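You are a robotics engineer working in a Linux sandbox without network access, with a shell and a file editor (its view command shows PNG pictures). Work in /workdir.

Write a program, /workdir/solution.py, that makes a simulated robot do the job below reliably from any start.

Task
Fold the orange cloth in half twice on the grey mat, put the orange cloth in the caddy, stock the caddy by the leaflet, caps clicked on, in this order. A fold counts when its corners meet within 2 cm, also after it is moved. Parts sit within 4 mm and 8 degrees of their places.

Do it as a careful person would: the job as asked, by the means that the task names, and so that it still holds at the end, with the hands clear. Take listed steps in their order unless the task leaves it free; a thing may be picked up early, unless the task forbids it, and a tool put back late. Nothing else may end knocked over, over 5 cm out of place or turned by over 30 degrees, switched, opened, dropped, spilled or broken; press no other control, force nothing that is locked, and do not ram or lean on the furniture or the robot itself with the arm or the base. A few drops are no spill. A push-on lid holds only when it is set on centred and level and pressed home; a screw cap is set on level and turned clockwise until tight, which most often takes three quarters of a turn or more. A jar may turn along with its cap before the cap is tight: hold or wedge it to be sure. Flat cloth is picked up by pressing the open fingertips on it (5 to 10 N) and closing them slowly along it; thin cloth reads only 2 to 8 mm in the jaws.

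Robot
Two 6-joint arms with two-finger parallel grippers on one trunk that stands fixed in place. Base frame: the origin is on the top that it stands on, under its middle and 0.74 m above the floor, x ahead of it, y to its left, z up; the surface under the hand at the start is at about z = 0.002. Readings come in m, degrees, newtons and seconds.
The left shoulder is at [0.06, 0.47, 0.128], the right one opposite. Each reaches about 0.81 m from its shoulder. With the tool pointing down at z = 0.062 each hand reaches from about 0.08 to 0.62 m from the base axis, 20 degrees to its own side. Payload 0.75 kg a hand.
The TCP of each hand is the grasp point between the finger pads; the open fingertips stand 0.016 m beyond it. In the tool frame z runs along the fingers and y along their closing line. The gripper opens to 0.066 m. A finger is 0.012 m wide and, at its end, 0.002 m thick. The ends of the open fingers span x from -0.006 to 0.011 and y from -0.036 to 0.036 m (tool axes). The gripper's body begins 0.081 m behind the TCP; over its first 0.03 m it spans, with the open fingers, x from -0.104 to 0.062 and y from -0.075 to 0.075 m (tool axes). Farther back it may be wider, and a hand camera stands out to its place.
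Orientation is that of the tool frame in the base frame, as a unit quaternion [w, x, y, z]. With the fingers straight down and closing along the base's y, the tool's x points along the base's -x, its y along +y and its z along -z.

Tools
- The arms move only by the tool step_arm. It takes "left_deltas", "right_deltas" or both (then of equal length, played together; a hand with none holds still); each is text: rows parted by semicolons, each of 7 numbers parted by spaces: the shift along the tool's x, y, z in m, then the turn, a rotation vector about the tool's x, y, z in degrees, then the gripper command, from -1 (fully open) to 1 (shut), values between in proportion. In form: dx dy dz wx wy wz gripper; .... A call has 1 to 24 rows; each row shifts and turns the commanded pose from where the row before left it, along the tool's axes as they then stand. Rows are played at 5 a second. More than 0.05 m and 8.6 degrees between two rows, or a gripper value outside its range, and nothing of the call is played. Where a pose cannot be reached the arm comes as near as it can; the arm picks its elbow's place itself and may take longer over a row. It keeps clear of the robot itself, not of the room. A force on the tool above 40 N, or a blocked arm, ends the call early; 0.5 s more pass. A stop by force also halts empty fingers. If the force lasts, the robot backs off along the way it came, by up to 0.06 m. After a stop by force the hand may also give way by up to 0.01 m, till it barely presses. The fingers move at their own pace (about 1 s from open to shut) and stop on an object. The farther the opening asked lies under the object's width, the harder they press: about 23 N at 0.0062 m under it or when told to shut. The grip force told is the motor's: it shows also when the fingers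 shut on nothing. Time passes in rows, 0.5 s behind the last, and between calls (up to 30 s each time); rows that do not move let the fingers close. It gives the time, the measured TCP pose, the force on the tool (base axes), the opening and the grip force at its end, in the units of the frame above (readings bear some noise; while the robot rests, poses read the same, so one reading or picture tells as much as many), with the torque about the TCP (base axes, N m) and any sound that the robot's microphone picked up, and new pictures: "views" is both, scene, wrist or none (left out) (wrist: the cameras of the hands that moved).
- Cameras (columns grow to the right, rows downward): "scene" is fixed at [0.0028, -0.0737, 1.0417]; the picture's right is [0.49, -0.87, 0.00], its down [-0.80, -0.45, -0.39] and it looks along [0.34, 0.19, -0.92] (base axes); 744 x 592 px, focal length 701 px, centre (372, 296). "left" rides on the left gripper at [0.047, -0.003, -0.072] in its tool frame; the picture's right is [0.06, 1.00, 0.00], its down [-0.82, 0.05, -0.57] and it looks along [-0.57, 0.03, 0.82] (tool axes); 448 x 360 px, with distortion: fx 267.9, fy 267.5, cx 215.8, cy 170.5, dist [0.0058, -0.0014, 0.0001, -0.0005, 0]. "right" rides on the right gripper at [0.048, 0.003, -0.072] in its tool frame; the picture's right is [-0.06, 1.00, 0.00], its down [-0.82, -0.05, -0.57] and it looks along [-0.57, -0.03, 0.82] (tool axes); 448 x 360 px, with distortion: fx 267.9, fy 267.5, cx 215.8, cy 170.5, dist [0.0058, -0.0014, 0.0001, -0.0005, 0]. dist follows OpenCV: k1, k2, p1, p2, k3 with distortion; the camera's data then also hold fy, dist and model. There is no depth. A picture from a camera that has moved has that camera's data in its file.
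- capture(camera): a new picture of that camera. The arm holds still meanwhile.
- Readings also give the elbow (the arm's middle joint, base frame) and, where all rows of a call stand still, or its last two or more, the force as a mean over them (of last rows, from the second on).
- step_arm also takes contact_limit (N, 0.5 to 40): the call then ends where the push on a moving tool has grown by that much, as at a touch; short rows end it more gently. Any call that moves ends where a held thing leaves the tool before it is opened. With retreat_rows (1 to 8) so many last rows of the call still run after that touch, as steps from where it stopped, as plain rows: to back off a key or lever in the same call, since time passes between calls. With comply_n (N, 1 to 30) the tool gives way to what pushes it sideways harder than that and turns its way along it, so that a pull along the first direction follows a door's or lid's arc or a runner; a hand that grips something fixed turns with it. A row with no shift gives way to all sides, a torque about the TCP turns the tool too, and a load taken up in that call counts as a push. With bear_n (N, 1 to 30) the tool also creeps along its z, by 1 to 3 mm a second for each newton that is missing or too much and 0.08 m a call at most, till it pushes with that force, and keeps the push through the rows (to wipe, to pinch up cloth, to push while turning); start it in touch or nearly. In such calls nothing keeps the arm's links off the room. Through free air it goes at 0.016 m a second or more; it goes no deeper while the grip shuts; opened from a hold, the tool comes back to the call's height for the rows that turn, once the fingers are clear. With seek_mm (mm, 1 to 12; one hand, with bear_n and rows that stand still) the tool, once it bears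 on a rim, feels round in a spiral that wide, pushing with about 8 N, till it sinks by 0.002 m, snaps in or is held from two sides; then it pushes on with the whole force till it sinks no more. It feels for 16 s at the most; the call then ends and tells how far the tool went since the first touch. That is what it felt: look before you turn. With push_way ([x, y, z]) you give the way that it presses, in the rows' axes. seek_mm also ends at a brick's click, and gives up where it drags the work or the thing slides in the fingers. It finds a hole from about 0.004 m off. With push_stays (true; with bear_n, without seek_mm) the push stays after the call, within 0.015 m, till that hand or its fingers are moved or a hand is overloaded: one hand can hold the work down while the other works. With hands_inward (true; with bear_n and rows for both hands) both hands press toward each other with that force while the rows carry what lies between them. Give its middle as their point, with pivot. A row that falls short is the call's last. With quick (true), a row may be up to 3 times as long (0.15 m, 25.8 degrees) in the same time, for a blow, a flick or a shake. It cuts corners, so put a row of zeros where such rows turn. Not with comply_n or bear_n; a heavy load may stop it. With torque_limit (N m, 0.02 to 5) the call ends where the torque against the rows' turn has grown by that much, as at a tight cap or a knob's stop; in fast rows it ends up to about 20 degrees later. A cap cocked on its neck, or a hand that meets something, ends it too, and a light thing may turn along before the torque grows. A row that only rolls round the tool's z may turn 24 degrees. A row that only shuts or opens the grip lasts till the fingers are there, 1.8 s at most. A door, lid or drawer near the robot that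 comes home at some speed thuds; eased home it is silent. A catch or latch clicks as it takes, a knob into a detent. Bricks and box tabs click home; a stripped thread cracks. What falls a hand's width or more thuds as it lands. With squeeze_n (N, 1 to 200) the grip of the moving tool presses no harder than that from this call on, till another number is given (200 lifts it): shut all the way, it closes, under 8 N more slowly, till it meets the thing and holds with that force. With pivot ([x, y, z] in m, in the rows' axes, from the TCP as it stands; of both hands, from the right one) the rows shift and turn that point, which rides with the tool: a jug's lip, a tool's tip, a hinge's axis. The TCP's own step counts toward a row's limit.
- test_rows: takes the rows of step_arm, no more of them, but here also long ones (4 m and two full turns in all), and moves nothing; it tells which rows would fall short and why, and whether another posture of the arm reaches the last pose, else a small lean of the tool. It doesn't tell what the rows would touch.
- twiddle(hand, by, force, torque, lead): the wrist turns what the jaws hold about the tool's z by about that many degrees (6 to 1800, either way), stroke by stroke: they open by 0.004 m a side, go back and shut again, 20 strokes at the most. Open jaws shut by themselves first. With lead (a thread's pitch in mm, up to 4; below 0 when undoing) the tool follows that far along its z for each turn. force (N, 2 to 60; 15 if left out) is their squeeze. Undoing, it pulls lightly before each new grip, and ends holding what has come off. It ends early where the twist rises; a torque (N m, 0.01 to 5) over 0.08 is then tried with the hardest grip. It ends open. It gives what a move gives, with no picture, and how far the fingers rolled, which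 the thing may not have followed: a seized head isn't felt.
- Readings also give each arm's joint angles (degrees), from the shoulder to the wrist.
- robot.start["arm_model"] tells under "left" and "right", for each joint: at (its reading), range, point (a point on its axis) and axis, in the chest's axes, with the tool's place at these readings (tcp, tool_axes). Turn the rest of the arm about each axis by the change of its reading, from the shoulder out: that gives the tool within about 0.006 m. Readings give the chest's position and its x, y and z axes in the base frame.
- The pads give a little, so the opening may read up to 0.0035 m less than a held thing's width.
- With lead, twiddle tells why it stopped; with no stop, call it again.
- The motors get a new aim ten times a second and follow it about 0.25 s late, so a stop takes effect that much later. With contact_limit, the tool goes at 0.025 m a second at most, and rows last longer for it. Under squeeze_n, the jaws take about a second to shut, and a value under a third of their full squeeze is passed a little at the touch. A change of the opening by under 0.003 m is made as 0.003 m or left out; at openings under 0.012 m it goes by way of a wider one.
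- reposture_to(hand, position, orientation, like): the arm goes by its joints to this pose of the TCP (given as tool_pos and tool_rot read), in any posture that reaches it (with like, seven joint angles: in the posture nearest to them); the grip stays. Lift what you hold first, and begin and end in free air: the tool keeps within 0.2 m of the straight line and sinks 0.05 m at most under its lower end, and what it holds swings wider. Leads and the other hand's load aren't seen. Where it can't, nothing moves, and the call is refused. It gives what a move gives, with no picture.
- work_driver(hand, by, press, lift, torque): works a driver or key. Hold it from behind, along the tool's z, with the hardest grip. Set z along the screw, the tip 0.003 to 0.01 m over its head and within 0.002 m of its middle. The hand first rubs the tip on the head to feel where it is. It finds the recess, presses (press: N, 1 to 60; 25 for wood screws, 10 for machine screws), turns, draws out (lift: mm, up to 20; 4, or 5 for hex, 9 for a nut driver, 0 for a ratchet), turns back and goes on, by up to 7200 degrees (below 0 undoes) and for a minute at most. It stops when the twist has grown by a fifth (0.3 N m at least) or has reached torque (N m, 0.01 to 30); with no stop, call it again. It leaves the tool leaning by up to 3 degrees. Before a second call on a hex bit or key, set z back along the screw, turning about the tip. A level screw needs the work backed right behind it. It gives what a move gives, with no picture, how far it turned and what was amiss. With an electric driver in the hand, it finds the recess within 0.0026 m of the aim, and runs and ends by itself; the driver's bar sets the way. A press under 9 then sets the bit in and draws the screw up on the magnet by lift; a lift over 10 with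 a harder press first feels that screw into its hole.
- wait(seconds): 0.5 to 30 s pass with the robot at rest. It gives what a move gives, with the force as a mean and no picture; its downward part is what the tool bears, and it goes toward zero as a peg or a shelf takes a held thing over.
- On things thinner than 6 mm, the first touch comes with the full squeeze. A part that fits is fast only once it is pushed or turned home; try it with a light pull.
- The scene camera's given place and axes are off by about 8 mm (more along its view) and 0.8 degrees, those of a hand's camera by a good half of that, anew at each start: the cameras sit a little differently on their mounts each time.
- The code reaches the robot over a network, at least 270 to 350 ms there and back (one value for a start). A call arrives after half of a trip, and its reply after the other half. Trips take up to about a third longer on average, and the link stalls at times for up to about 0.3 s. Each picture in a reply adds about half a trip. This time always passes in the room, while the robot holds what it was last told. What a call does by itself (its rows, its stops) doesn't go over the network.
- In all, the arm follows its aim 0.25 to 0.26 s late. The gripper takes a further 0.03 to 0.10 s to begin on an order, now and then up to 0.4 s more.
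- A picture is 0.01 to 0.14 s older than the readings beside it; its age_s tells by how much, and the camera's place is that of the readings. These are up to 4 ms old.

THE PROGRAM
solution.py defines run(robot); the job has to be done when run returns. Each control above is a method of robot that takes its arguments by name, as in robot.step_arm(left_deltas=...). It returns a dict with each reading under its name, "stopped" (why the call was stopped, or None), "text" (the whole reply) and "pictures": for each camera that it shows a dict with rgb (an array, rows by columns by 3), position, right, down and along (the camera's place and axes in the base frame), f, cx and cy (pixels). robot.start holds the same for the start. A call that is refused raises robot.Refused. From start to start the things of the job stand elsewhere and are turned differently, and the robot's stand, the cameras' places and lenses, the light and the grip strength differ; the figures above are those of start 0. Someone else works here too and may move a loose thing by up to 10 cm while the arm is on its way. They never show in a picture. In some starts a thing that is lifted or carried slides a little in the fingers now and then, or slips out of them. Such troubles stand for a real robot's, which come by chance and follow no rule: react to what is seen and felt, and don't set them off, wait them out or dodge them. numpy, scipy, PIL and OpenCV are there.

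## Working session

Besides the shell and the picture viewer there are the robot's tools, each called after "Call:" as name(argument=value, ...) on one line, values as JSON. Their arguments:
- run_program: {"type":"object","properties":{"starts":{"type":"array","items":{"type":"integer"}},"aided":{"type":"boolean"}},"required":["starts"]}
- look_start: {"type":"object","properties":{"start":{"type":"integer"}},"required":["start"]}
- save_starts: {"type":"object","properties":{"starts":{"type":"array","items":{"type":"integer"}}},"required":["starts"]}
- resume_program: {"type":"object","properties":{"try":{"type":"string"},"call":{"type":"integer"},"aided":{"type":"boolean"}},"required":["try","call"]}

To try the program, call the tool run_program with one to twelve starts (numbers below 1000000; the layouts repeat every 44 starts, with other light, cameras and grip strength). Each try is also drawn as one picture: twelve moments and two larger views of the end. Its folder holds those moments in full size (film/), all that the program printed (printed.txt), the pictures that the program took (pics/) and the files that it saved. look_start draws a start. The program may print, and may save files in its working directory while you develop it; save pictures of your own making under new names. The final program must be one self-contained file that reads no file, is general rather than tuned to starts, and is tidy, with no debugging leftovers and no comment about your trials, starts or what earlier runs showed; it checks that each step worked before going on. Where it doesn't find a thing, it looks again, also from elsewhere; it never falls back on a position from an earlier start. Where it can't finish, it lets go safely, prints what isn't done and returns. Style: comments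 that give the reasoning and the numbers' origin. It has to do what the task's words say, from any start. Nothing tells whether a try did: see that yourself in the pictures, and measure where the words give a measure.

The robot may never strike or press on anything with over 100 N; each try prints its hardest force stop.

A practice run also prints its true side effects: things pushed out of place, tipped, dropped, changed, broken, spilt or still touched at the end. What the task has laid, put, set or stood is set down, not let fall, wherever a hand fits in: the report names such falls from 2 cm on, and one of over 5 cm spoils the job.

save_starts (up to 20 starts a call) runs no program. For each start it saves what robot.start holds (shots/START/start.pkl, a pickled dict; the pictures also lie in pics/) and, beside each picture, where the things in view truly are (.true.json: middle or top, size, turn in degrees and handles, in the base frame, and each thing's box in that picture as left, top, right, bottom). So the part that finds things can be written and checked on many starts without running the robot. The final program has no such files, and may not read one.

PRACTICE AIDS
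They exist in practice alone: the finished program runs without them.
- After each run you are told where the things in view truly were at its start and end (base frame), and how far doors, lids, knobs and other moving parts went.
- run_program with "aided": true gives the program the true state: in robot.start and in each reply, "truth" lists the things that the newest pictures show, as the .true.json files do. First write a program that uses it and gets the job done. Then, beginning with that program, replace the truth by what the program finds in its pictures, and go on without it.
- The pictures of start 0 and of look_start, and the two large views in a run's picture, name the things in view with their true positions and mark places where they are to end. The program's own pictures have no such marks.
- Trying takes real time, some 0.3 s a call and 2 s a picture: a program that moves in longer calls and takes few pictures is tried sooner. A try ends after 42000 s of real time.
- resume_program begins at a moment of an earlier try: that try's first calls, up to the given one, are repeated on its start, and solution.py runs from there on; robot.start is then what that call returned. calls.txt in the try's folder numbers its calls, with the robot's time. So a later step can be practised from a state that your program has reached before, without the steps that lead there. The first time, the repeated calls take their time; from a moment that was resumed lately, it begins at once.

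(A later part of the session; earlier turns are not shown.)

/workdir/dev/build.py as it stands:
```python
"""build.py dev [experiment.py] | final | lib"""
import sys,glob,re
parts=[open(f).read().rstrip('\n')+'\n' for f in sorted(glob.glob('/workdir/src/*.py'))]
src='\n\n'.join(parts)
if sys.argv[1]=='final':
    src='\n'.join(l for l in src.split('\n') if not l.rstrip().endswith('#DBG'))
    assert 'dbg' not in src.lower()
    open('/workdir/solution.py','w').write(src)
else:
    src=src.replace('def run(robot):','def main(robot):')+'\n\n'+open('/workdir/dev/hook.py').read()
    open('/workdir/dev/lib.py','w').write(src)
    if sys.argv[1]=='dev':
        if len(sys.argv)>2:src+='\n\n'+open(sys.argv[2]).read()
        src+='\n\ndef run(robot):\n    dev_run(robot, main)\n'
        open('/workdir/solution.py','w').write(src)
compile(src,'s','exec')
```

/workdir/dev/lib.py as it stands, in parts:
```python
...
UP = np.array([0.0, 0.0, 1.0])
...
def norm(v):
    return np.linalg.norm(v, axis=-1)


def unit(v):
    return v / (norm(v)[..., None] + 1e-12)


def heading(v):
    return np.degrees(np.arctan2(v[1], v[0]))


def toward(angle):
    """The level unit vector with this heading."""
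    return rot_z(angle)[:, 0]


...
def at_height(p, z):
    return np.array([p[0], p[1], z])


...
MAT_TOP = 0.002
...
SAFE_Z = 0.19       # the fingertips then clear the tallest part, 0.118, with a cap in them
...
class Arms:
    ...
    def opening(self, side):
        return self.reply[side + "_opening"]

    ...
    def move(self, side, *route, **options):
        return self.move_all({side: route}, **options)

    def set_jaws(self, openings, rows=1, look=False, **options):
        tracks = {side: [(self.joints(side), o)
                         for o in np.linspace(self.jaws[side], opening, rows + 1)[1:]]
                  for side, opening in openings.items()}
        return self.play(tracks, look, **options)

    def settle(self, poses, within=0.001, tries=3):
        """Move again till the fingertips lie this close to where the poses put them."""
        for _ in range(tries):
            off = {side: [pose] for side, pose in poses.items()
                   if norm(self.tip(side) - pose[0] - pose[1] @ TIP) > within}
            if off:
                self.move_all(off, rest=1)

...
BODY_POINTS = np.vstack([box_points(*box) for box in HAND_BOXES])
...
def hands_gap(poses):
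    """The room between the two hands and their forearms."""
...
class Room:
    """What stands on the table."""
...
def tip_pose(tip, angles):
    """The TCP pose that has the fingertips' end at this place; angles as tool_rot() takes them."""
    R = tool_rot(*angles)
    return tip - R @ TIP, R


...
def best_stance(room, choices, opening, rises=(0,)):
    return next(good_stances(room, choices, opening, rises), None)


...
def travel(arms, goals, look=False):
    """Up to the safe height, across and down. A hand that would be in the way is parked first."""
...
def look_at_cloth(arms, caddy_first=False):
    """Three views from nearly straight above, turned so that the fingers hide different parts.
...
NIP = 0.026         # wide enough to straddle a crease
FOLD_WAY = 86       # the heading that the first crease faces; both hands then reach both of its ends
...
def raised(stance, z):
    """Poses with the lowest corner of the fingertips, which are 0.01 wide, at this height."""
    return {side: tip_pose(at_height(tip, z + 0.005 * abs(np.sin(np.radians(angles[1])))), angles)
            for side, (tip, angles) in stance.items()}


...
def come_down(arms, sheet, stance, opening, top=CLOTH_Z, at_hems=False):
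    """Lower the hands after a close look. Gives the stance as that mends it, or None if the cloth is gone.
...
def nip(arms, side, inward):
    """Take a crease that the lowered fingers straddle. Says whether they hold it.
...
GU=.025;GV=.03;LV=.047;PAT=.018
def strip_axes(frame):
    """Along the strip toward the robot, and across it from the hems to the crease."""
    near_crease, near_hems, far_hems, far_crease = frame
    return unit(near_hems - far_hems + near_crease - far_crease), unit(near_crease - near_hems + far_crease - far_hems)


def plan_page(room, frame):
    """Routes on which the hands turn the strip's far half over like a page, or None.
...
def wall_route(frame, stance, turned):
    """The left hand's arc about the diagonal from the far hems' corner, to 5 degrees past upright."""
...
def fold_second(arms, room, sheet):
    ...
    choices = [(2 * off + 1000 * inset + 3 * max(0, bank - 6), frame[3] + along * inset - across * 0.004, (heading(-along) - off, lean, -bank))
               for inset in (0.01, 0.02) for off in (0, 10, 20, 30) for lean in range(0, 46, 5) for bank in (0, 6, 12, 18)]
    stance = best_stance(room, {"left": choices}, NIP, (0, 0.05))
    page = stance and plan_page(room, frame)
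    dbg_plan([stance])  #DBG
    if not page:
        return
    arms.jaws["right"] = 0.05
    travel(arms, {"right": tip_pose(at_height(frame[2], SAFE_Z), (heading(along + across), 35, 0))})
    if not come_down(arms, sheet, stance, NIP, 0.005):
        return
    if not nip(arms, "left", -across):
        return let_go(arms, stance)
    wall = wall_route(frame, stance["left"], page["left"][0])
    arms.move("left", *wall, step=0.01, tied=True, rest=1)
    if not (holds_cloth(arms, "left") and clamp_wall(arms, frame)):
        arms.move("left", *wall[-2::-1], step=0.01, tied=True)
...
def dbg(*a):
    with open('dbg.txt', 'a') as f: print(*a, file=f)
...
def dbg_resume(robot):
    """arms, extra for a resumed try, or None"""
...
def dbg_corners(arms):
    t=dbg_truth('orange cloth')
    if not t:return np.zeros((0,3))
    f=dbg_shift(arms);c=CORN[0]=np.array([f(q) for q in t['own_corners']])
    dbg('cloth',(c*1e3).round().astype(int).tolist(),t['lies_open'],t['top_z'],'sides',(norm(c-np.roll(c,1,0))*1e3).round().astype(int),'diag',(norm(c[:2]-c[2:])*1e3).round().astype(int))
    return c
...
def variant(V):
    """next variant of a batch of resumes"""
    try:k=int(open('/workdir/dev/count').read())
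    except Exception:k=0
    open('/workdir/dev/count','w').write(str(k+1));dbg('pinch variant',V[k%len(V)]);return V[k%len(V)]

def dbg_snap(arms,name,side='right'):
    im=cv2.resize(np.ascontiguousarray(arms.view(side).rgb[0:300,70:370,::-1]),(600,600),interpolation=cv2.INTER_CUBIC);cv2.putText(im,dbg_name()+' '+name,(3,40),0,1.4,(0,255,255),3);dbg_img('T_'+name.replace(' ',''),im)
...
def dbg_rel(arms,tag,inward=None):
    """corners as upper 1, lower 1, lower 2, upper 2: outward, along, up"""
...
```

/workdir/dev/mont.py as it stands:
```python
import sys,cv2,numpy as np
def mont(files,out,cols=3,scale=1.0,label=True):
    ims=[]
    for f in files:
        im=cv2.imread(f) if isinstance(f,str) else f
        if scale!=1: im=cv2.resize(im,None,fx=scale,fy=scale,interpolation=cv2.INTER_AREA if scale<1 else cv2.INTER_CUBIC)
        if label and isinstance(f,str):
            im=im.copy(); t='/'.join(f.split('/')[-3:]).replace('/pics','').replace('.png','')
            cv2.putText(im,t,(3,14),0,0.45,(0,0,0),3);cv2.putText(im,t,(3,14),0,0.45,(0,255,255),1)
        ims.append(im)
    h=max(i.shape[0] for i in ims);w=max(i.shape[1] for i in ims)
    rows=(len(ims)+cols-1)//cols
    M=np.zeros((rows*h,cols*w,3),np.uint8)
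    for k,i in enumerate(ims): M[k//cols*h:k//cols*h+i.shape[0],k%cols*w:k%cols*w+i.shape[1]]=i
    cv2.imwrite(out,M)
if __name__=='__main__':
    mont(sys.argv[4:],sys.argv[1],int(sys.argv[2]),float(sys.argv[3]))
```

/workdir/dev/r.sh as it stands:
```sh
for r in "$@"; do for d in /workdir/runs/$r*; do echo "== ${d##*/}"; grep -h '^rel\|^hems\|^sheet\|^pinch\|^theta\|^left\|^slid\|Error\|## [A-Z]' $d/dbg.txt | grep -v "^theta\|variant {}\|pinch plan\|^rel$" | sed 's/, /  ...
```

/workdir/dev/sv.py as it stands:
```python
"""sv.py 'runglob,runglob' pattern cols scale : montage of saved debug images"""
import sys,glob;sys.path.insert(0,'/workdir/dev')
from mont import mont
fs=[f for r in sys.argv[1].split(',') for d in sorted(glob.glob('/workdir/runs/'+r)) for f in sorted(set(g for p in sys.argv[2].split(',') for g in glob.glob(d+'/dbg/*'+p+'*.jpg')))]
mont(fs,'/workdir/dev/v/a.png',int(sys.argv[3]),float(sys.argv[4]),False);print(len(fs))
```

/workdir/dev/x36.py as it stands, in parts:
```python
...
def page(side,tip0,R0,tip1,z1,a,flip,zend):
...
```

View /workdir/dev/v/a.png

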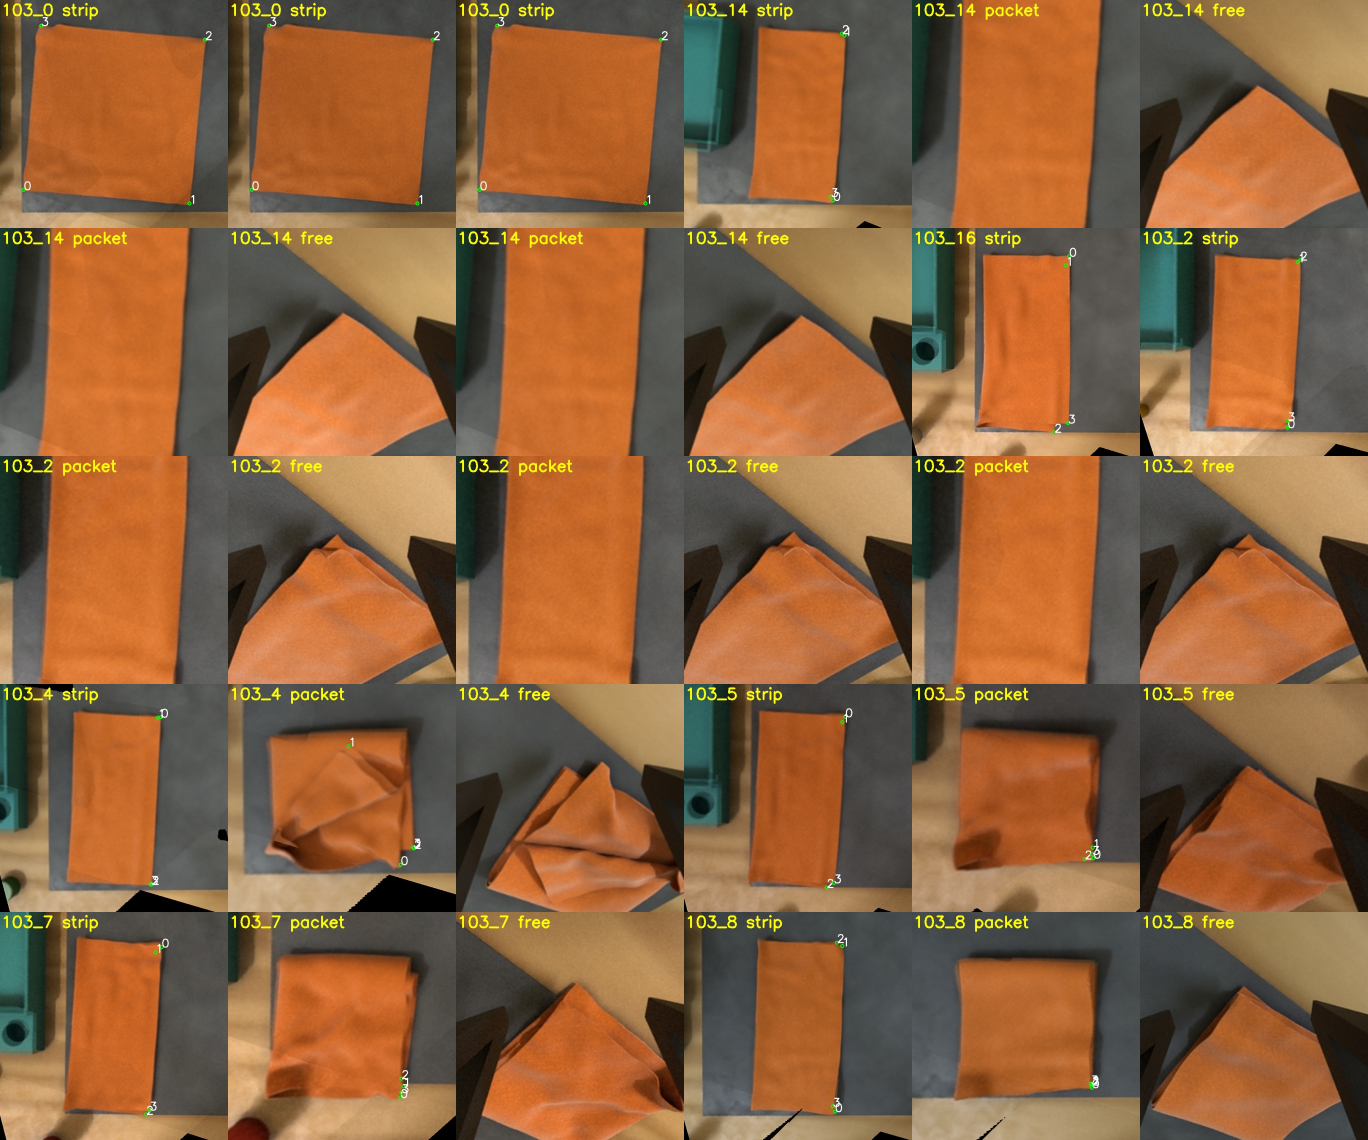

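```bash
cd /workdir; cat > dev/s1.py <<'E'
"""fold-1 statistics: upper minus lower, per end"""
import glob,re,sys,numpy as np
rows=[]
for d in sorted(glob.glob('/workdir/runs/*')):
    n=int(d.split('/')[-1][:3])
    if n<int(sys.argv[1]) or n>int(sys.argv[2]):continue
    try:L=open(d+'/dbg.txt').read().split('\n')
    except Exception:continue
    prev=None;plan=None;lw=''
    for i,l in enumerate(L):
        if l.startswith('plan') and 'None' not in l:plan=l
        if l.startswith('laid with'):lw=l[10:].split(']')[0]+']'
        if l.startswith('cloth'):
            c=np.array(eval(l[6:l.index(']]')+2]),float)
            if i+1<len(L) and L[i+1].startswith('sheet strip') and prev is not None and np.linalg.norm(prev[0]-prev[2])>350 and np.linalg.norm(c[0]-c[2])<330 and plan:
                P=eval(plan[5:]);a,b=np.array(P[-1]['l'][:2]),np.array(P[-1]['r'][:2]);v=(b-a)/np.linalg.norm(b-a);u=np.array([v[1],-v[0]])
                far=np.argsort(-prev[:,0])[:2];near=np.argsort(-prev[:,0])[2:]
                lo=sorted(far,key=lambda k:-prev[k,1]);up=sorted(near,key=lambda k:-prev[k,1])
                D=c[up]-c[lo];r=[D[0,:2]@u,D[1,:2]@u,D[0,:2]@v,D[1,:2]@v,D[0,2],D[1,2]]
                pe=[(np.array(P[0][s][:2])-(prev[lo[k],:2]+prev[up[k],:2])/2)@((prev[lo[k],:2]-prev[up[k],:2])/278) for k,s in enumerate('lr')]
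                rows.append(r);print(d.split('/')[-1].replace('start',''),'way %d'%np.degrees(np.arctan2(-u[1],-u[0])),'out L,R %3.0f %3.0f along %3.0f %3.0f dz %3.0f %3.0f'%tuple(r),'aim %4.1f %4.1f'%tuple(pe),lw,L[i+1][12:].split('unseen')[0].replace(', ',' '))
            prev=c
print(np.mean(rows,0).round(1),np.std(rows,0).round(1))
E
python dev/s1.py 50 103 | tail -42
```

```text
065_0 way 68 out L,R   9   3 along   5   7 dz   0   3 aim  2.9  2.1 [0.0024, 0.002] 0.535 [145 286 142 285] [0 6 2 1] MIS 10 
065_1 way 67 out L,R   7   8 along  -1  -6 dz   3   7 aim  0.4  0.1 [0.0023, 0.0023] 0.536 [145 283 146 281] [1 4 5 1] MIS 11 
065_2 way 67 out L,R  10   8 along   1  -1 dz   4   0 aim  1.9  1.4 [0.0022, 0.0023] 0.535 [144 283 145 282] [1 4 5 0] MIS 11 
065_3 way 67 out L,R   5   5 along  -1  -7 dz   4   0 aim  2.1 -3.1 [0.0022, 0.0025] 0.528 [142 282 144 281] [0 2 8 0] MIS 8 
065_5 way 67 out L,R  -1   2 along  -0  -0 dz   1   1 aim -0.6 -0.8 [0.0022, 0.0022] 0.527 [144 283 141 284] [0 5 1 1] MIS 2 
065_6 way 67 out L,R   4   7 along   6   9 dz  -3   8 aim -1.0  2.8 [0.0023, 0.0023] 0.535 [142 287 144 284] [1 6 5 1] MIS 14 
065_7 way 67 out L,R   1   2 along  -1  -1 dz   2   4 aim  2.4  1.2 [0.0016, 0.0023] 0.517 [137 288 144 280] [5 6 6 0] MIS 4 
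065_8 way 67 out L,R   6   5 along  -2  -1 dz   4  -3 aim  1.2  2.3 [0.0024, 0.0024] 0.533 [145 284 144 283] [1 5 7 2] MIS 7 
066_3 way 67 out L,R   1   2 along  -4  -8 dz   4   0 aim -3.8 -8.8 [0.0022, 0.0022] 0.531 [141 285 146 282] [1 2 8 3] MIS 8 
067_1 way 67 out L,R   7 -10 along   8   1 dz   4   7 aim -4.6 -5.8 [0.0023, 0.002] 0.525 [144 289 137 283] [1 7 6 0] MIS 12 
089_3 way 86 out L,R   1   5 along  -4  -8 dz   4   0 aim  2.1 -3.1 [0.0022, 0.0022] 0.531 [140 283 148 281] [2 3 9 0] MIS 8 
090_3 way 86 out L,R   0   6 along  -3  -9 dz   5   0 aim  2.1 -3.1 [0.0022, 0.0022] 0.531 [140 283 148 282] [1 2 10 1] MIS 9 
091_1 way 86 out L,R  -1   4 along  -2  -5 dz   5   5 aim  0.4  0.1 [0.0022, 0.0022] 0.535 [142 283 146 283] [2 3 5 1] MIS 8 
092_6 way 86 out L,R   1   9 along   4  10 dz   0   8 aim -1.5  2.8 [0.002, 0.0023] 0.535 [139 286 148 283] [2 3 6 1] MIS 15 
103_14 way 85 out L,R   4   4 along  -6  -3 dz  11   0 aim  4.0  1.8 [0.0022, 0.0022] 0.534 [138 285 148 283] [1 5 7 1] MIS 13 
103_16 way 86 out L,R  22   4 along  17  15 dz   0   0 aim  0.8  2.0 [0.0016, 0.0023] 0.552 [143 297 146 287] [0 18 3 3] MIS 27 
103_2 way 86 out L,R  -1   4 along  11   3 dz  16   3 aim  0.1  0.5 [0.0022, 0.0023] 0.536 [140 285 147 285] [4 8 4 2] MIS 19 
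103_4 way 86 out L,R  -2   5 along  -0   1 dz   2   1 aim  1.5  2.4 [0.002, 0.002] 0.533 [139 283 147 285] [0 3 2 2] MIS 5 
103_5 way 86 out L,R  11   4 along   9   9 dz   0   4 aim  0.5  2.9 [0.0022, 0.0022] 0.545 [143 292 146 285] [3 11 3 2] MIS 14 
103_7 way 86 out L,R   5  10 along   7   9 dz   4   7 aim -0.8  4.6 [0.0023, 0.0022] 0.540 [144 286 145 285] [5 7 4 2] MIS 15 
103_8 way 86 out L,R   5   9 along  -9  -5 dz   2  -3 aim  1.6  1.8 [0.0022, 0.0024] 0.535 [143 287 147 281] [3 7 9 1] MIS 11 
[4.6 4.6 1.7 0.6 3.4 2.5] [5.4 4.1 6.1 6.8 3.9 3.4]
```

```bash
cd /workdir; for d in runs/065_* runs/103_*; do echo -n "${d##*/} "; awk '/^## pair/{p=$4 $3} /^cloth/{c=$0} /^sheet laid/{last=c" "$0} /^sheet strip/{print p, last; exit}' $d/dbg.txt | sed 's/, / /g; s/cloth //; s/sheet laid//; s/unseen.*//' | cut -c1-200; done; python dev/sv.py '065_start[36],103_start2,103_start7,103_start14' S_laid 8 .28
```

```text
065_start0 2-1125f [[193 -261 3] [467 -292 3] [497 -19 3] [227 15 4]] 1.0 0.011 sides [278 276 275 272] diag [389 390]  1.021 [281 279 277 283] [6 1 1 5]  
065_start1 3-2168f [[231 34 3] [225 -241 12] [498 -255 3] [507 20 5]] 1.0 0.012 sides [276 275 273 275] diag [393 384]  1.019 [279 278 278 282] [2 0 1 3]  
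065_start2 3-2203f [[231 30 3] [219 -247 3] [493 -264 4] [504 14 3]] 1.0 0.011 sides [273 277 274 278] diag [394 386]  1.016 [277 278 278 283] [3 1 0 2]  
065_start3 3-2183f [[222 20 3] [232 -251 3] [496 -262 4] [496 15 5]] 1.0 0.011 sides [274 271 264 277] diag [393 375]  1.018 [279 278 279 282] [5 1 6 3]  
065_start5 3-0139b [[214 -264 3] [491 -234 3] [463 34 4] [189 13 3]] 0.98 0.009 sides [278 278 270 275] diag [388 390]  1.007 [279 282 275 274] [1 4 1 3]  
065_start6 0~-1154f [[498 -9 3] [223 8 3] [203 -268 5] [475 -277 12]] 1.0 0.012 sides [269 275 277 272] diag [392 380]  1.019 [277 281 280 280] [1 3 0 5]  
065_start7 2-3115b [[406 -307 7] [424 -30 3] [150 -12 1] [134 -287 4]] 1.0 0.01 sides [274 277 274 275] diag [391 387]  1.010 [276 278 279 279] [4 2 2 1]  
065_start8 3-2154f [[217 18 3] [217 -260 3] [486 -263 4] [491 10 5]] 1.0 0.01 sides [274 278 269 273] diag [389 385]  1.018 [280 280 279 281] [5 2 2 5]  
103_start0 3-2186f [[221 10 3] [198 -266 3] [471 -292 5] [494 -19 5]] 1.0 0.01 sides [275 277 274 274] diag [392 386]  1.023 [280 279 278 283] [6 0 2 1]  
103_start14 3-2171f [[213 -50 3] [213 -325 3] [487 -331 6] [483 -62 10]] 0.99 0.01 sides [270 275 274 269] diag [392 377]  1.019 [280 278 276 283] [8 1 1 2]  
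103_start16 3-0176b [[162 -292 1] [437 -276 5] [421 2 5] [146 -16 1]] 1.0 0.008 sides [277 276 279 276] diag [392 390]  1.007 [278 277 275 281] [1 1 0 2]  
103_start2 0-1161f [[506 -1 14] [495 -274 4] [221 -260 4] [244 10 10]] 0.99 0.014 sides [262 273 274 271] diag [385 379]  1.020 [278 280 278 281] [1 8 0 1]  
103_start4 3-0141b [[193 -280 3] [465 -236 3] [424 38 4] [150 -5 1]] 1.0 0.008 sides [278 275 277 277] diag [393 390]  1.016 [279 278 277 282] [2 3 1 3]  
103_start5 3-0147b [[137 -282 1] [413 -285 3] [420 -9 6] [143 -8 1]] 0.99 0.008 sides [274 276 276 277] diag [393 387]  1.011 [279 277 274 282] [1 4 2 4]  
103_start7 3-0197b [[138 -309 6] [407 -298 3] [410 -26 7] [133 -35 2]] 0.99 0.011 sides [274 269 272 277] diag [393 380]  1.015 [282 278 275 281] [0 5 2 7]  
103_start8 3-2179f [[220 16 3] [221 -261 3] [491 -266 3] [493 9 6]] 0.99 0.01 sides [273 277 270 275] diag [391 383]  1.013 [277 278 278 283] [5 1 2 5]  
29
```

```bash
cd /workdir; python dev/build.py lib; grep -n "^PARTS" -A22 src/e_find.py | cut -c1-170; cat > dev/t9.py <<'E'
import sys;sys.path.insert(0,'/workdir/dev')
from lib import *
along,across=-toward(0),toward(90);f0=np.array([.2,0,.002]);f1=f0-across*.142
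for bank,lean in((40,0),(36,5),(30,10),(30,20)):
  R=[tip_pose(at_height(f1 + across * GU - along * back, z), (heading(across), lean + more, -bank * share)) for back, z, more, share in ((0.21, 0.06, 28, -0.25), (0.16, 0.088, 24, 0), (0.115, 0.085, 18, 0.35),(0.07, 0.055, 6, 0.85), (GV + 0.005, 0.028, 0, 1), (GV, 0.014, 0, 1))]
  print(bank,lean,'floor',[int(1e3*(p+BODY_POINTS@M.T)[:,2].min()) for p,M in R])
  for k,(back,z) in enumerate(((0.19, 0.08), (0.155, 0.088), (0.115, 0.085), (0.075, 0.058),(LV + 0.005, 0.035), (LV, 0.024))):
    if k in(2,3,5):print('  ',k,[[int(1e3*hands_gap({'right':R[k],'left':tip_pose(at_height(f0-across*.012-along*back,z),(0,a,-t))})) for t in(0,10,20,30)] for a in(0,-15,-30)])
E
python dev/t9.py
```

```text
125:PARTS = {
126-    "blower": Part([(0, 20.5), (26, 21), (40, 23.2), (50, 23.3), (60, 20.8), (70, 16.5), (81, 6)],
127-                   [(23.5, 74), (10, 118)], (31, 10), is_red, lambda v: -v.tealness, [(55, 22, 15, is_red)]),
128-    "tube": Part([(0, 12.5), (67, 12.5), (77, 9.5)], [(12.5, 79)], (39, 200),
129-                 is_yellow, lambda v: v.tealness + v.warmth, [(45, 12.5, 0, is_yellow)], plain_top=False),
130-    "pot": Part([(0, 17), (36, 17), (44, 14.5)], [(17, 44)], (24, 200),
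131-                is_green, lambda v: v.tealness, [(44, 7, 89, is_lime)]),
132-    "bottle": Part([(0, 15.8), (66, 15.8), (74, 11.5), (85, 9)], [(16, 74), (10, 96)], (40, 200),
133-                   lambda v: is_white(v) | is_blue(v), lambda v: -v.warmth,
134-                   [(52, 15.8, 0, is_blue), (72, 12.5, 30, is_white)]),
135-    "lid": Part([(0, 18), (15, 17.7)], [(18, 15)], (3.5, 200), is_green, lambda v: v.tealness, [(15, 11, 89, is_green)]),
136-    "blue cap": Part([(0, 12), (29, 11.7)], [(12, 29)], (7, 200), is_blue, lambda v: -v.warmth, [(29, 6, 89, is_blue)]),
137-    "black cap": Part([(0, 13), (17, 12.7)], [(13, 17)], (4, 200), is_dark, lambda v: -v.light, [(17, 7, 89, is_black)])}
138-STANDING = np.r_[15, 15, 0.3, 0.01, 0.01, 0.01]
139-LIKE_ENOUGH = 0.3
140-
141-
142-def upright(foot):
143-    return np.asarray(foot, float), np.eye(3)
144-
145-
146-def covers(view, room, but=()):
147-    masks = [PARTS[name].cover(view, upright(foot)) for name, foot in room.parts().items() if name not in but]
40 0 floor [99, 136, 138, 90, 54, 40]
   2 [[-24, -14, 0, 15], [2, 4, 4, 18], [21, 23, 24, 30]]
   3 [[-3, 9, 11, 16], [3, 15, 32, 40], [27, 30, 46, 62]]
   5 [[-7, 5, 16, 30], [17, 19, 32, 43], [43, 43, 53, 64]]
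36 5 floor [91, 128, 131, 93, 59, 45]
   2 [[-24, -6, 10, 27], [0, 1, 13, 30], [26, 25, 27, 37]]
   3 [[4, 5, 7, 12], [8, 23, 34, 37], [25, 34, 52, 62]]
   5 [[-2, 9, 25, 32], [11, 21, 38, 51], [38, 40, 53, 69]]
30 10 floor [83, 120, 124, 98, 68, 54]
   2 [[-13, 3, 22, 40], [3, 4, 24, 42], [28, 29, 32, 46]]
   3 [[0, 1, 0, 11], [17, 23, 26, 31], [24, 40, 52, 55]]
   5 [[3, 17, 19, 24], [10, 25, 41, 49], [29, 37, 54, 73]]
30 20 floor [66, 103, 108, 88, 59, 45]
   2 [[4, 27, 47, 65], [6, 28, 49, 67], [37, 43, 54, 70]]
   3 [[0, 5, 19, 35], [29, 31, 36, 48], [41, 57, 61, 68]]
   5 [[18, 20, 24, 32], [28, 47, 51, 57], [40, 52, 71, 81]]
```

```bash
cd /workdir; for s in 4 5 7 8; do echo == $s; awk '/^rel start/{p=1} /^sheet packet/{p=0} p' runs/103_start$s/dbg.txt | grep -v "^theta\|^still" | grep "^rel\|^plan\|^pinch\|bear_n" | head -11| sed "s/, / /g; s/'//g; s/  */ /g; s/push_way.*//" | cut -c1-170; done; python dev/sv.py '103_start[4578]' T_down,T_low 4 .55
```

```text
== 4
rel start [[3 140 5] [-2 139 4] [2 -139 3] [0 -139 5]]
plan [{l: [486 20 -2 30 -6]}]
105 336 l n5 [0.487 0.0176 0.009 ] e [-0.1 -0.7 -4.1 0.1 -0.3 0.1] F [-2.8 3.1 9.2] op 0.0262 1.8 {squeeze_n: 200 bear_n: 3 
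106 338 l n4 [0.4892 0.0065 0.0085] e [ 3. 2.9 -0.4 -0.3 0.2 0.6] F [-5.8 7.1 4.1] op 0.0133 0.0 {bear_n: 3 
107 340 l n1 [0.4911 0.0057 0.0094] e [ 1.8 -0.9 0.8 0.2 -0.4 0.1] F [-2.1 4.8 4.6] op 0.0024 19.5 {squeeze_n: 20 bear_n: 3 
pinch 0.002 0.002
rel shut [[-4 137 20] [-36 144 25] [9 -122 3] [6 -121 5]]
pinch [0.002 0.002]
rel laid [[-5 -141 14] [-65 -18 22] [9 -122 3] [7 -121 5]]
128 384 r n8 [ 0.2191 -0.0949 0.0054] e [ 0.2 0.4 -6.5 0.2 -0.1 -0.1] F [-1.9 -2.1 9.1] op 0.0146 0.7 {bear_n: 5 
rel patted [[-4 -139 10] [-65 -18 22] [9 -122 3] [8 -121 5]]
== 5
rel start [[6 148 12] [1 138 8] [-1 -138 3] [10 -130 3]]
plan [{l: [473 -8 -3 35 0]}]
102 310 l n5 [ 0.4729 -0.0087 0.0094] e [ 1. -1.9 -0.5 -0.7 -0.3 -0.1] F [-2.1 3.5 4.9] op 0.0255 0.0 {squeeze_n: 200 bear_n: 3 
103 312 l n4 [ 0.4748 -0.0208 0.0095] e [ 2.9 1.8 0.1 -0.3 -0.1 0.4] F [-5.3 9.1 4.7] op 0.0123 0.1 {bear_n: 3 
104 314 l n1 [ 0.4745 -0.0218 0.0092] e [-0.3 -1. -0.3 0.2 -0. -0.3] F [-1.9 4.6 6.8] op 0.0022 19.0 {squeeze_n: 20 bear_n: 3 
pinch 0.002 0.0025
rel shut [[6 147 10] [-6 143 4] [1 -134 3] [12 -125 3]]
pinch [0.002 0.0025]
rel laid [[9 -133 10] [7 -122 10] [1 -134 3] [9 -129 6]]
124 356 r n8 [ 0.1991 -0.1204 0.0063] e [ 0.1 0.7 -5.7 0.2 -0.2 -0.1] F [0.0 0.7 9.0] op 0.0151 0.9 {bear_n: 5 
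rel patted [[10 -133 9] [8 -122 9] [1 -134 3] [9 -129 5]]
== 7
rel start [[4 145 16] [-5 135 9] [5 -135 3] [10 -128 7]]
plan [{l: [473 -13 -4 35 0]}]
128 413 l n5 [ 0.4741 -0.0136 0.0099] e [ 0.8 -1.2 -1.5 -0.2 -0.6 -0.4] F [-1.6 0.7 7.3] op 0.0257 0.1 {squeeze_n: 200 bear_n: 3 
129 415 l n4 [ 0.4759 -0.0232 0.0101] e [ 2.9 4.2 0.1 0.3 -0.1 0.1] F [-6.4 10.7 4.5] op 0.0122 0.1 {bear_n: 3 
130 417 l n1 [ 0.4751 -0.0246 0.01 ] e [-0.8 -1.4 -0.1 0. 0. -0. ] F [-1.6 2.7 6.9] op 0.002 20.6 {squeeze_n: 20 bear_n: 3 
pinch 0.002 0.0025
rel shut [[4 143 15] [-5 143 10] [7 -130 3] [13 -123 7]]
pinch [0.002 0.0025]
rel laid [[9 -149 2] [9 -137 8] [7 -130 3] [9 -145 2]]
151 461 r n8 [ 0.2007 -0.1187 0.007 ] e [ 1.2 3.4 -5.5 0.6 -0.2 0. ] F [-1.1 -3.8 9.7] op 0.0144 0.7 {bear_n: 5 
rel patted [[8 -150 2] [10 -138 9] [7 -130 3] [9 -145 2]]
== 8
rel start [[9 131 3] [-1 137 6] [1 -137 15] [5 -145 17]]
plan [{l: [467 19 -2 25 -6]}]
 89 278 l n5 [0.4676 0.0179 0.0072] e [ 0.2 -1. -4. 0. -0.4 -0.1] F [-2.1 2.2 7.7] op 0.0267 1.0 {squeeze_n: 200 bear_n: 3 
 90 280 l n4 [0.4693 0.0071 0.0073] e [2.2 3.1 0.1 0.1 0.1 0.5] F [-5.0 8.6 3.5] op 0.013 0.1 {bear_n: 3 
 91 282 l n1 [0.4726 0.0065 0.0084] e [ 3.1 -0.4 1. -0.5 -0.5 0. ] F [-1.4 5.0 5.6] op 0.0027 19.9 {squeeze_n: 20 bear_n: 3 
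pinch 0.0022 0.0024
rel shut [[3 131 9] [1 134 13] [2 -135 13] [7 -138 17]]
pinch [0.0022 0.0024]
rel laid [[8 -137 13] [7 -138 14] [6 -137 3] [7 -141 6]]
110 325 r n8 [ 0.2013 -0.0984 0.0066] e [ 0.2 0.7 -5.3 0.4 -0.1 -0. ] F [-0.5 -0.2 7.8] op 0.0157 0.1 {bear_n: 5 
rel patted [[8 -137 11] [7 -138 12] [6 -137 3] [7 -141 5]]
8
```

View /workdir/dev/v/a.png

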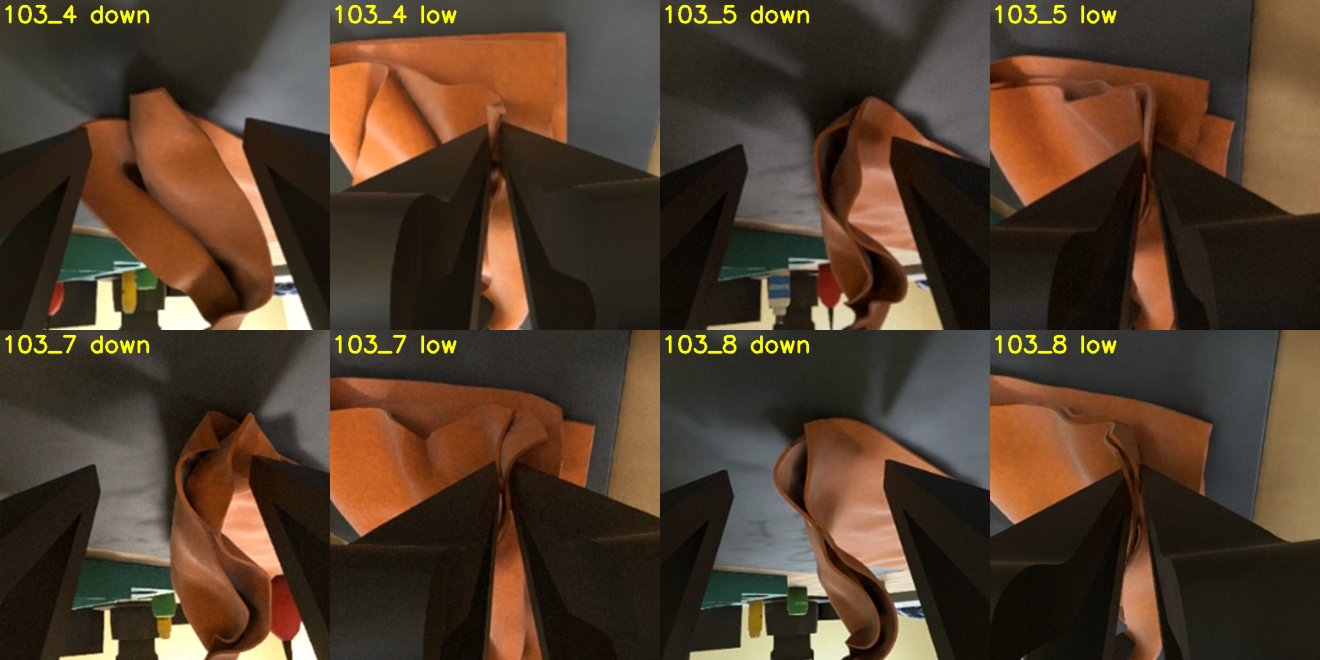

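```bash
cd /workdir; ls runs/103_start*/state_strip* | tr '\n' ' '; cat > dev/x40.py <<'E'
def main(robot):
    V=variant(VARS)
    arms,e=dbg_resume(robot);room=Room(arms.world)
    sheet=look_at_cloth(arms);dbg_corners(arms)
    frame = sheet.frame(FOLD_WAY) + UP * MAT_TOP
    along, across = strip_axes(frame)
    dbg_rel(arms, "start", heading(across))
    choices = [(2 * off + 1000 * inset + 3 * max(0, bank - 6), frame[3] + along * inset - across * 0.004, (heading(-along) - off, lean, -bank))
               for inset in (0.01, 0.02) for off in (0, 10, 20, 30) for lean in range(0, 46, 5) for bank in (0, 6, 12, 18)]
    stance = best_stance(room, {"left": choices}, NIP, (0, 0.05));page=plan_page(room, frame)
    arms.jaws["right"] = 0.05
    travel(arms, {"right": tip_pose(at_height(frame[2]-(along+across)*.03, .12), (heading(along + across), 35, 0))})
    come_down(arms, sheet, stance, NIP, 0.005)
    nip(arms, "left", -across);dbg_rel(arms,'nip');dbg_snap(arms,'nip','left')
    wall = wall_route(frame, stance["left"], page["left"][0])
    for k,p in enumerate(wall):
        arms.move("left", p, step=0.01, tied=True, rest=1);dbg_rel(arms,'w%d'%k)
        if k in(1,3,5):dbg_snap(arms,'w%d'%k);dbg_snap(arms,'l%d'%k,'left')
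VARS=[{}]
E
python dev/build.py dev dev/x40.py
```

```text
runs/103_start0/state_strip_89.pkl runs/103_start0/state_strip_92.pkl runs/103_start0/state_strip_95.pkl runs/103_start14/state_strip_104.pkl runs/103_start16/state_strip_96.pkl runs/103_start2/state_strip_196.pkl runs/103_start4/state_strip_96.pkl runs/103_start5/state_strip_93.pkl runs/103_start7/state_strip_120.pkl runs/103_start8/state_strip_81.pkl 
```

Call:
resume_program(try="103_start4", call=96, aided=true)

```text
start 4: the program ran to its end; ended at 366 s after 32 calls; force stops 0; side effects: screen cloth is still touched; picture: runs/104_start4/film.png
truly, at the start (base frame, m): orange cloth middle [0.421, -0.167, 0.018], its own corners [[0.313, -0.2, 0.003], [0.39, -0.211, 0.003], [0.505, -0.234, 0.003], [0.436, -0.023, 0.004]], 40% lying open; grey mat top [0.375, -0.145, 0.002], turned -90.0 degrees; caddy top [0.446, 0.2, 0.004], turned -90.0 degrees; white spray bottle middle [0.431, 0.341, 0.048], turned -5.0 degrees; red air blower middle [0.281, 0.462, 0.059], turned -89.0 degrees; yellow swab tube middle [0.182, 0.332, 0.039], turned 141.0 degrees; green putty pot middle [0.23, 0.213, 0.022], turned 122.0 degrees; blue bottle cap middle [0.486, 0.443, 0.015], turned 138.0 degrees; black tube cap middle [0.367, 0.422, 0.009], turned -102.0 degrees; green pot lid middle [0.192, 0.132, 0.008], turned 8.0 degrees; teal cleaning caddy middle [0.415, 0.2, 0.017], turned -90.0 degrees; leaflet middle [0.644, 0.285, 0.133], turned -90.0 degrees
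truly, at the end (base frame, m): orange cloth middle [0.33, -0.056, 0.012], its own corners [[0.468, -0.128, 0.014], [0.467, -0.12, 0.015], [0.194, -0.106, 0.003], [0.195, -0.104, 0.005]], 40% lying open; grey mat top [0.375, -0.145, 0.002], turned -90.0 degrees; caddy top [0.446, 0.2, 0.004], turned -90.0 degrees; white spray bottle middle [0.431, 0.341, 0.048], turned -5.0 degrees; red air blower middle [0.281, 0.462, 0.059], turned -89.0 degrees; yellow swab tube middle [0.182, 0.332, 0.039], turned 141.0 degrees; green putty pot middle [0.23, 0.213, 0.022], turned 122.0 degrees; blue bottle cap middle [0.486, 0.443, 0.015], turned 138.0 degrees; black tube cap middle [0.367, 0.422, 0.009], turned -102.0 degrees; green pot lid middle [0.192, 0.132, 0.008], turned 8.0 degrees; teal cleaning caddy middle [0.415, 0.2, 0.017], turned -90.0 degrees; blue data lead middle [0.427, -0.453, 0.002]; yellow data lead middle [0.33, -0.453, 0.002]; blue data plug middle [0.451, -0.545, 0.004], turned 90.0 degrees; red data lead middle [0.233, -0.453, 0.002]; blue data plug middle [0.403, -0.545, 0.004], turned 90.0 degrees
```

```bash
cd /workdir; bash dev/r.sh 104; python dev/sv.py '104*' T_ 4 .55
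```

```text
== 104_start4
start [[3 140 5] [-2 139 4] [2 -139 3] [0 -139 5]]
nip [[4 140 4] [-2 139 4] [1 -139 3] [-1 -138 5]]
w0 [[3 141 5] [-2 139 4] [1 -139 3] [-1 -138 5]]
w1 [[2 141 6] [-2 139 4] [1 -139 3] [-1 -138 5]]
w2 [[2 141 6] [-2 139 4] [1 -139 3] [-1 -138 5]]
w3 [[2 140 5] [-2 139 5] [1 -139 3] [-1 -138 5]]
w4 [[3 139 8] [-2 138 8] [1 -139 3] [-1 -138 5]]
w5 [[7 136 14] [0 134 15] [1 -139 3] [-1 -138 5]]
7
```

View /workdir/dev/v/a.png

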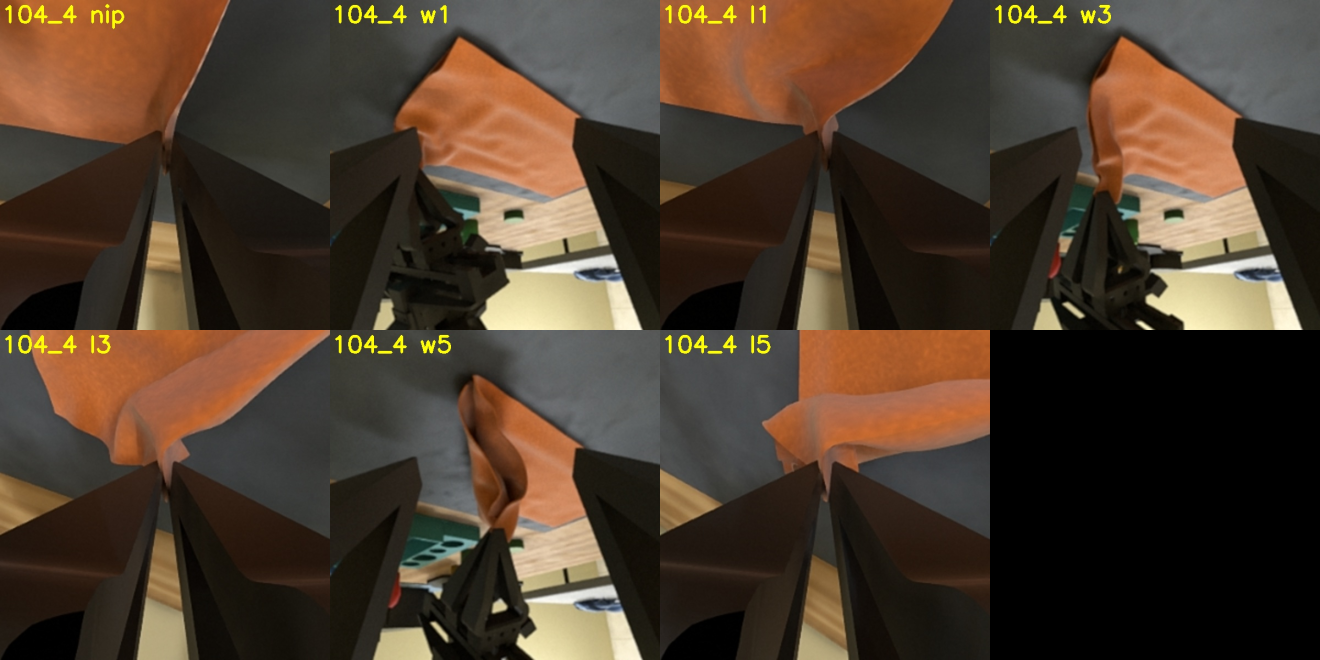

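```bash
cd /workdir; grep "^10[89] \|^11[0-6] \|^## " runs/103_start4/dbg.txt | tail -14 | sed "s/, / /g; s/'//g; s/  */ /g" | cut -c1-200;  grep -A12 "^rel nip" runs/104_start4/dbg.txt | grep " l n" | sed "s/, / /g; s/'//g; s/  */ /g" | cut -c1-160; grep " l n" runs/104_start4/dbg.txt | tail -1| cut -c1-160; ls runs/103_start4/film runs/103_start4/dbg | tr '\n' ' '; sed -n 108,116p runs/103_start4/calls.txt | cut -c1-200
```

```text
## laid
## pair 141b 3-0
## laid
## laid
## laid
## strip
108 344 l n18 [ 0.4114 -0.0552 0.0763] e [-5.2 0.1 -7.4 0.5 0.6 -0.5] F [4.8 -7.1 -1.1] op 0.002 19.4 
109 346 r n4 [ 0.487 -0.1213 0.081 ] e [ 3.2 -2.6 8.2 0.3 -1.5 -0.1] F [-8.7 -3.5 -0.1] op 0.0496 0.0 
110 348 r n9 [ 0.4577 -0.0968 0.0114] e [-5.3 -0.2 -2.6 -0.2 1.3 0.1] F [-7.1 -4.5 1.1] op 0.0496 0.1 
111 349 r n2 [ 0.4662 -0.0945 0.0143] e [ 2.8 2. 0.5 0.3 -0.4 -0.2] F [-5.6 -3.1 0.5] op 0.0496 0.1 
112 351 r n2 [ 0.4643 -0.0967 0.0158] e [ 0.9 -0.1 1.9 0. -0.5 0.3] F [8.7 5.0 -2.2] op 0.0496 0.1 
113 352 r n2 [ 0.4629 -0.0966 0.0149] e [-0.4 -0. 1. -0.1 0.1 -0.1] F [1.9 0.5 2.8] op 0.0496 0.0 
115 356 r n1 [ 0.4627 -0.0968 0.0134] e [-0.2 -0.2 -1.5 -0. 0.2 -0.3] F [1.8 0.7 1.0] op 0.002 20.4 {squeeze_n: 20} 
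## packet
 15 352 l n2 [0.4825 0.0072 0.0098] e [-3. 0.3 -8.1 0.6 0.7 -0.3] F [1.4 -1.4 -3.4] op 0.0024 20.2 
 17 354 l n4 [ 0.4695 -0.0041 0.0303] e [-4.7 -0.7 -8.5 0.5 0.4 -0.5] F [5.8 -9.4 -2.1] op 0.0024 20.0 
 21 357 l n4 [ 0.4583 -0.0129 0.0501] e [-6.1 -0.7 -8.4 0.6 0.5 -0.5] F [5.4 -7.0 -2.4] op 0.0024 20.4 
 23 360 l n4 [ 0.4447 -0.0254 0.0645] e [-5.9 -0.8 -8.8 0.8 0.6 -0.4] F [5.1 -6.7 -1.7] op 0.0024 20.2 
 27 363 l n4 [ 0.4295 -0.0387 0.0723] e [-4.9 0.6 -9.5 1.1 0.5 -0.2] F [5.4 -7.0 -1.2] op 0.002 20.6 
 29 365 l n4 [ 0.4118 -0.0557 0.0741] e [-5. -0.4 -9.3 0.7 0.3 -0.7] F [3.8 -7.3 -1.6] op 0.002 19.7 
 29  365 l n4 [ 0.4118 -0.0557  0.0741] e [-5.  -0.4 -9.3  0.7  0.3 -0.7] F [3.8, -7.3, -1.6] op 0.002 19.7  
runs/103_start4/dbg: 026_S_laid.jpg 048_S_laid.jpg 062_S_laid.jpg 075_S_laid.jpg 096_S_strip.jpg 114_T_down.jpg 119_T_low.jpg 132_S_packet.jpg 133_T_free.jpg  runs/103_start4/film: 00_0s.png 01_20s.png 02_55s.png 03_76s.png 04_105s.png 05_127s.png 06_175s.png 07_213s.png 08_266s.png 09_315s.png 10_356s.png 11_401s.png 108 343.9 s step_arm
109 345.6 s step_arm
110 348.2 s step_arm
111 349.4 s step_arm
112 350.6 s step_arm
113 351.9 s step_arm
114 352.2 s capture
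115 355.5 s step_arm
116 355.8 s capture
```

```bash
cd /workdir; python - <<'E'
s=open('dev/x40.py').read()
s=s.replace("at_height(frame[2]-(along+across)*.03, .12)","at_height(frame[2], SAFE_Z)")
s=s[:s.index("    for k,p in enumerate(wall)")].replace(";dbg_rel(arms,'nip');dbg_snap(arms,'nip','left')","")+'''    arms.move("left", *wall, step=0.01, tied=True, rest=1);dbg_rel(arms,'wall')
    diagonal = unit(along+across)
    outside, stance = ({"right": (frame[2] + diagonal * way, (heading(diagonal), 35, 0))} for way in (0.006, .036))
    arms.move("right", raised(outside, 0.07)["right"]);dbg_rel(arms,'out');dbg_snap(arms,'out')
    arms.move("right", raised(stance, .021)["right"], step=0.01, rest=1);dbg_rel(arms,'21');dbg_snap(arms,'21')
    arms.move("right", raised(stance, .011)["right"], step=0.01, rest=1);dbg_rel(arms,'11');dbg_snap(arms,'11')
    arms.settle(raised(stance, 0.011), 0.0015);dbg_rel(arms,'set');dbg_snap(arms,'set')
    arms.set_jaws({"right": 0}, squeeze_n=20);dbg("pinch", arms.opening("left"), arms.opening("right")); dbg_rel(arms, "shut")
VARS=[{}]
'''
open('dev/x41.py','w').write(s)
E
python dev/build.py dev dev/x41.py
```

```text
(no output)
```

Call:
resume_program(try="103_start4", call=96, aided=true)

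```text
start 4: the program ran to its end; ended at 370 s after 28 calls; force stops 0; side effects: screen cloth is still touched; picture: runs/105_start4/film.png
truly, at the start (base frame, m): orange cloth middle [0.421, -0.167, 0.018], its own corners [[0.313, -0.2, 0.003], [0.39, -0.211, 0.003], [0.505, -0.234, 0.003], [0.436, -0.023, 0.004]], 40% lying open; grey mat top [0.375, -0.145, 0.002], turned -90.0 degrees; caddy top [0.446, 0.2, 0.004], turned -90.0 degrees; white spray bottle middle [0.431, 0.341, 0.048], turned -5.0 degrees; red air blower middle [0.281, 0.462, 0.059], turned -89.0 degrees; yellow swab tube middle [0.182, 0.332, 0.039], turned 141.0 degrees; green putty pot middle [0.23, 0.213, 0.022], turned 122.0 degrees; blue bottle cap middle [0.486, 0.443, 0.015], turned 138.0 degrees; black tube cap middle [0.367, 0.422, 0.009], turned -102.0 degrees; green pot lid middle [0.192, 0.132, 0.008], turned 8.0 degrees; teal cleaning caddy middle [0.415, 0.2, 0.017], turned -90.0 degrees; leaflet middle [0.644, 0.285, 0.133], turned -90.0 degrees
truly, at the end (base frame, m): orange cloth middle [0.333, -0.057, 0.013], its own corners [[0.473, -0.12, 0.02], [0.468, -0.12, 0.011], [0.196, -0.108, 0.003], [0.205, -0.114, 0.005]], 39% lying open; grey mat top [0.375, -0.145, 0.002], turned -90.0 degrees; caddy top [0.446, 0.2, 0.004], turned -90.0 degrees; white spray bottle middle [0.431, 0.341, 0.048], turned -5.0 degrees; red air blower middle [0.281, 0.462, 0.059], turned -89.0 degrees; yellow swab tube middle [0.182, 0.332, 0.039], turned 141.0 degrees; green putty pot middle [0.23, 0.213, 0.022], turned 122.0 degrees; blue bottle cap middle [0.486, 0.443, 0.015], turned 138.0 degrees; black tube cap middle [0.367, 0.422, 0.009], turned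 -102.0 degrees; green pot lid middle [0.192, 0.132, 0.008], turned 8.0 degrees; teal cleaning caddy middle [0.415, 0.2, 0.017], turned -90.0 degrees; blue data lead middle [0.427, -0.453, 0.002]; yellow data lead middle [0.33, -0.453, 0.002]; red data lead middle [0.233, -0.453, 0.002]; leaflet middle [0.644, 0.285, 0.133], turned -90.0 degrees; blue data plug middle [0.451, -0.545, 0.004], turned 90.0 degrees
```

```bash
cd /workdir; bash dev/r.sh 105; python dev/sv.py '105*' T_ 4 .55; grep " r n" runs/105_start4/dbg.txt | tail -7 | cut -c1-130
```

```text
== 105_start4
start [[3 140 5] [-2 139 4] [2 -139 3] [0 -139 5]]
wall [[5 138 11] [-1 135 13] [1 -139 3] [-1 -138 5]]
out [[5 138 11] [-1 135 13] [1 -139 3] [-1 -138 5]]
21 [[5 138 11] [-1 135 13] [1 -139 3] [-1 -138 5]]
11 [[5 137 12] [-1 134 14] [1 -139 3] [-1 -138 5]]
set [[6 137 12] [-1 134 14] [1 -139 3] [-1 -138 5]]
pinch 0.002 0.0024 | shut [[-1 140 20] [-1 135 11] [3 -137 3] [8 -128 5]]
4
  2  326 r n23 [ 0.3106 -0.1085  0.2299] e [ 1.6 -0.7 -0.9 -0.3  0.   0.2] F [6.8, 7.0, 3.6] op 0.066 0.2  
  4  333 r n24 [ 0.4435 -0.1459  0.1934] e [-1.1 -0.5  0.5 -0.2  0.4  0.1] F [-6.8, -4.2, -1.5] op 0.0496 0.0  
  5  335 r n4 [ 0.4733 -0.1288  0.1813] e [-2.   0.4 -3.2 -0.4  0.8  0.3] F [-2.6, -1.5, -0.5] op 0.0496 0.0  
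 17  359 r n4 [ 0.4813 -0.1206  0.0765] e [-1.9 -1.8  3.6 -0.3  0.5  0. ] F [-8.1, -4.5, -0.4] op 0.0496 0.1  
 20  362 r n8 [ 0.4653 -0.0938  0.0254] e [ 1.9  2.5  1.6  0.6 -0.7  0.1] F [1.1, 0.3, 1.8] op 0.0496 0.0  
 23  364 r n3 [ 0.4634 -0.096   0.0136] e [ 0.2  0.5 -0.3  0.1 -0.1  0. ] F [1.1, 0.8, 1.3] op 0.0496 0.0  
 27  369 r n1 [ 0.4622 -0.097   0.0097] e [-0.9 -0.9 -4.  -0.5  0.8 -0.1] F [-7.6, -4.2, 2.1] op 0.0024 19.6 {'squeeze_n': 20} 
```

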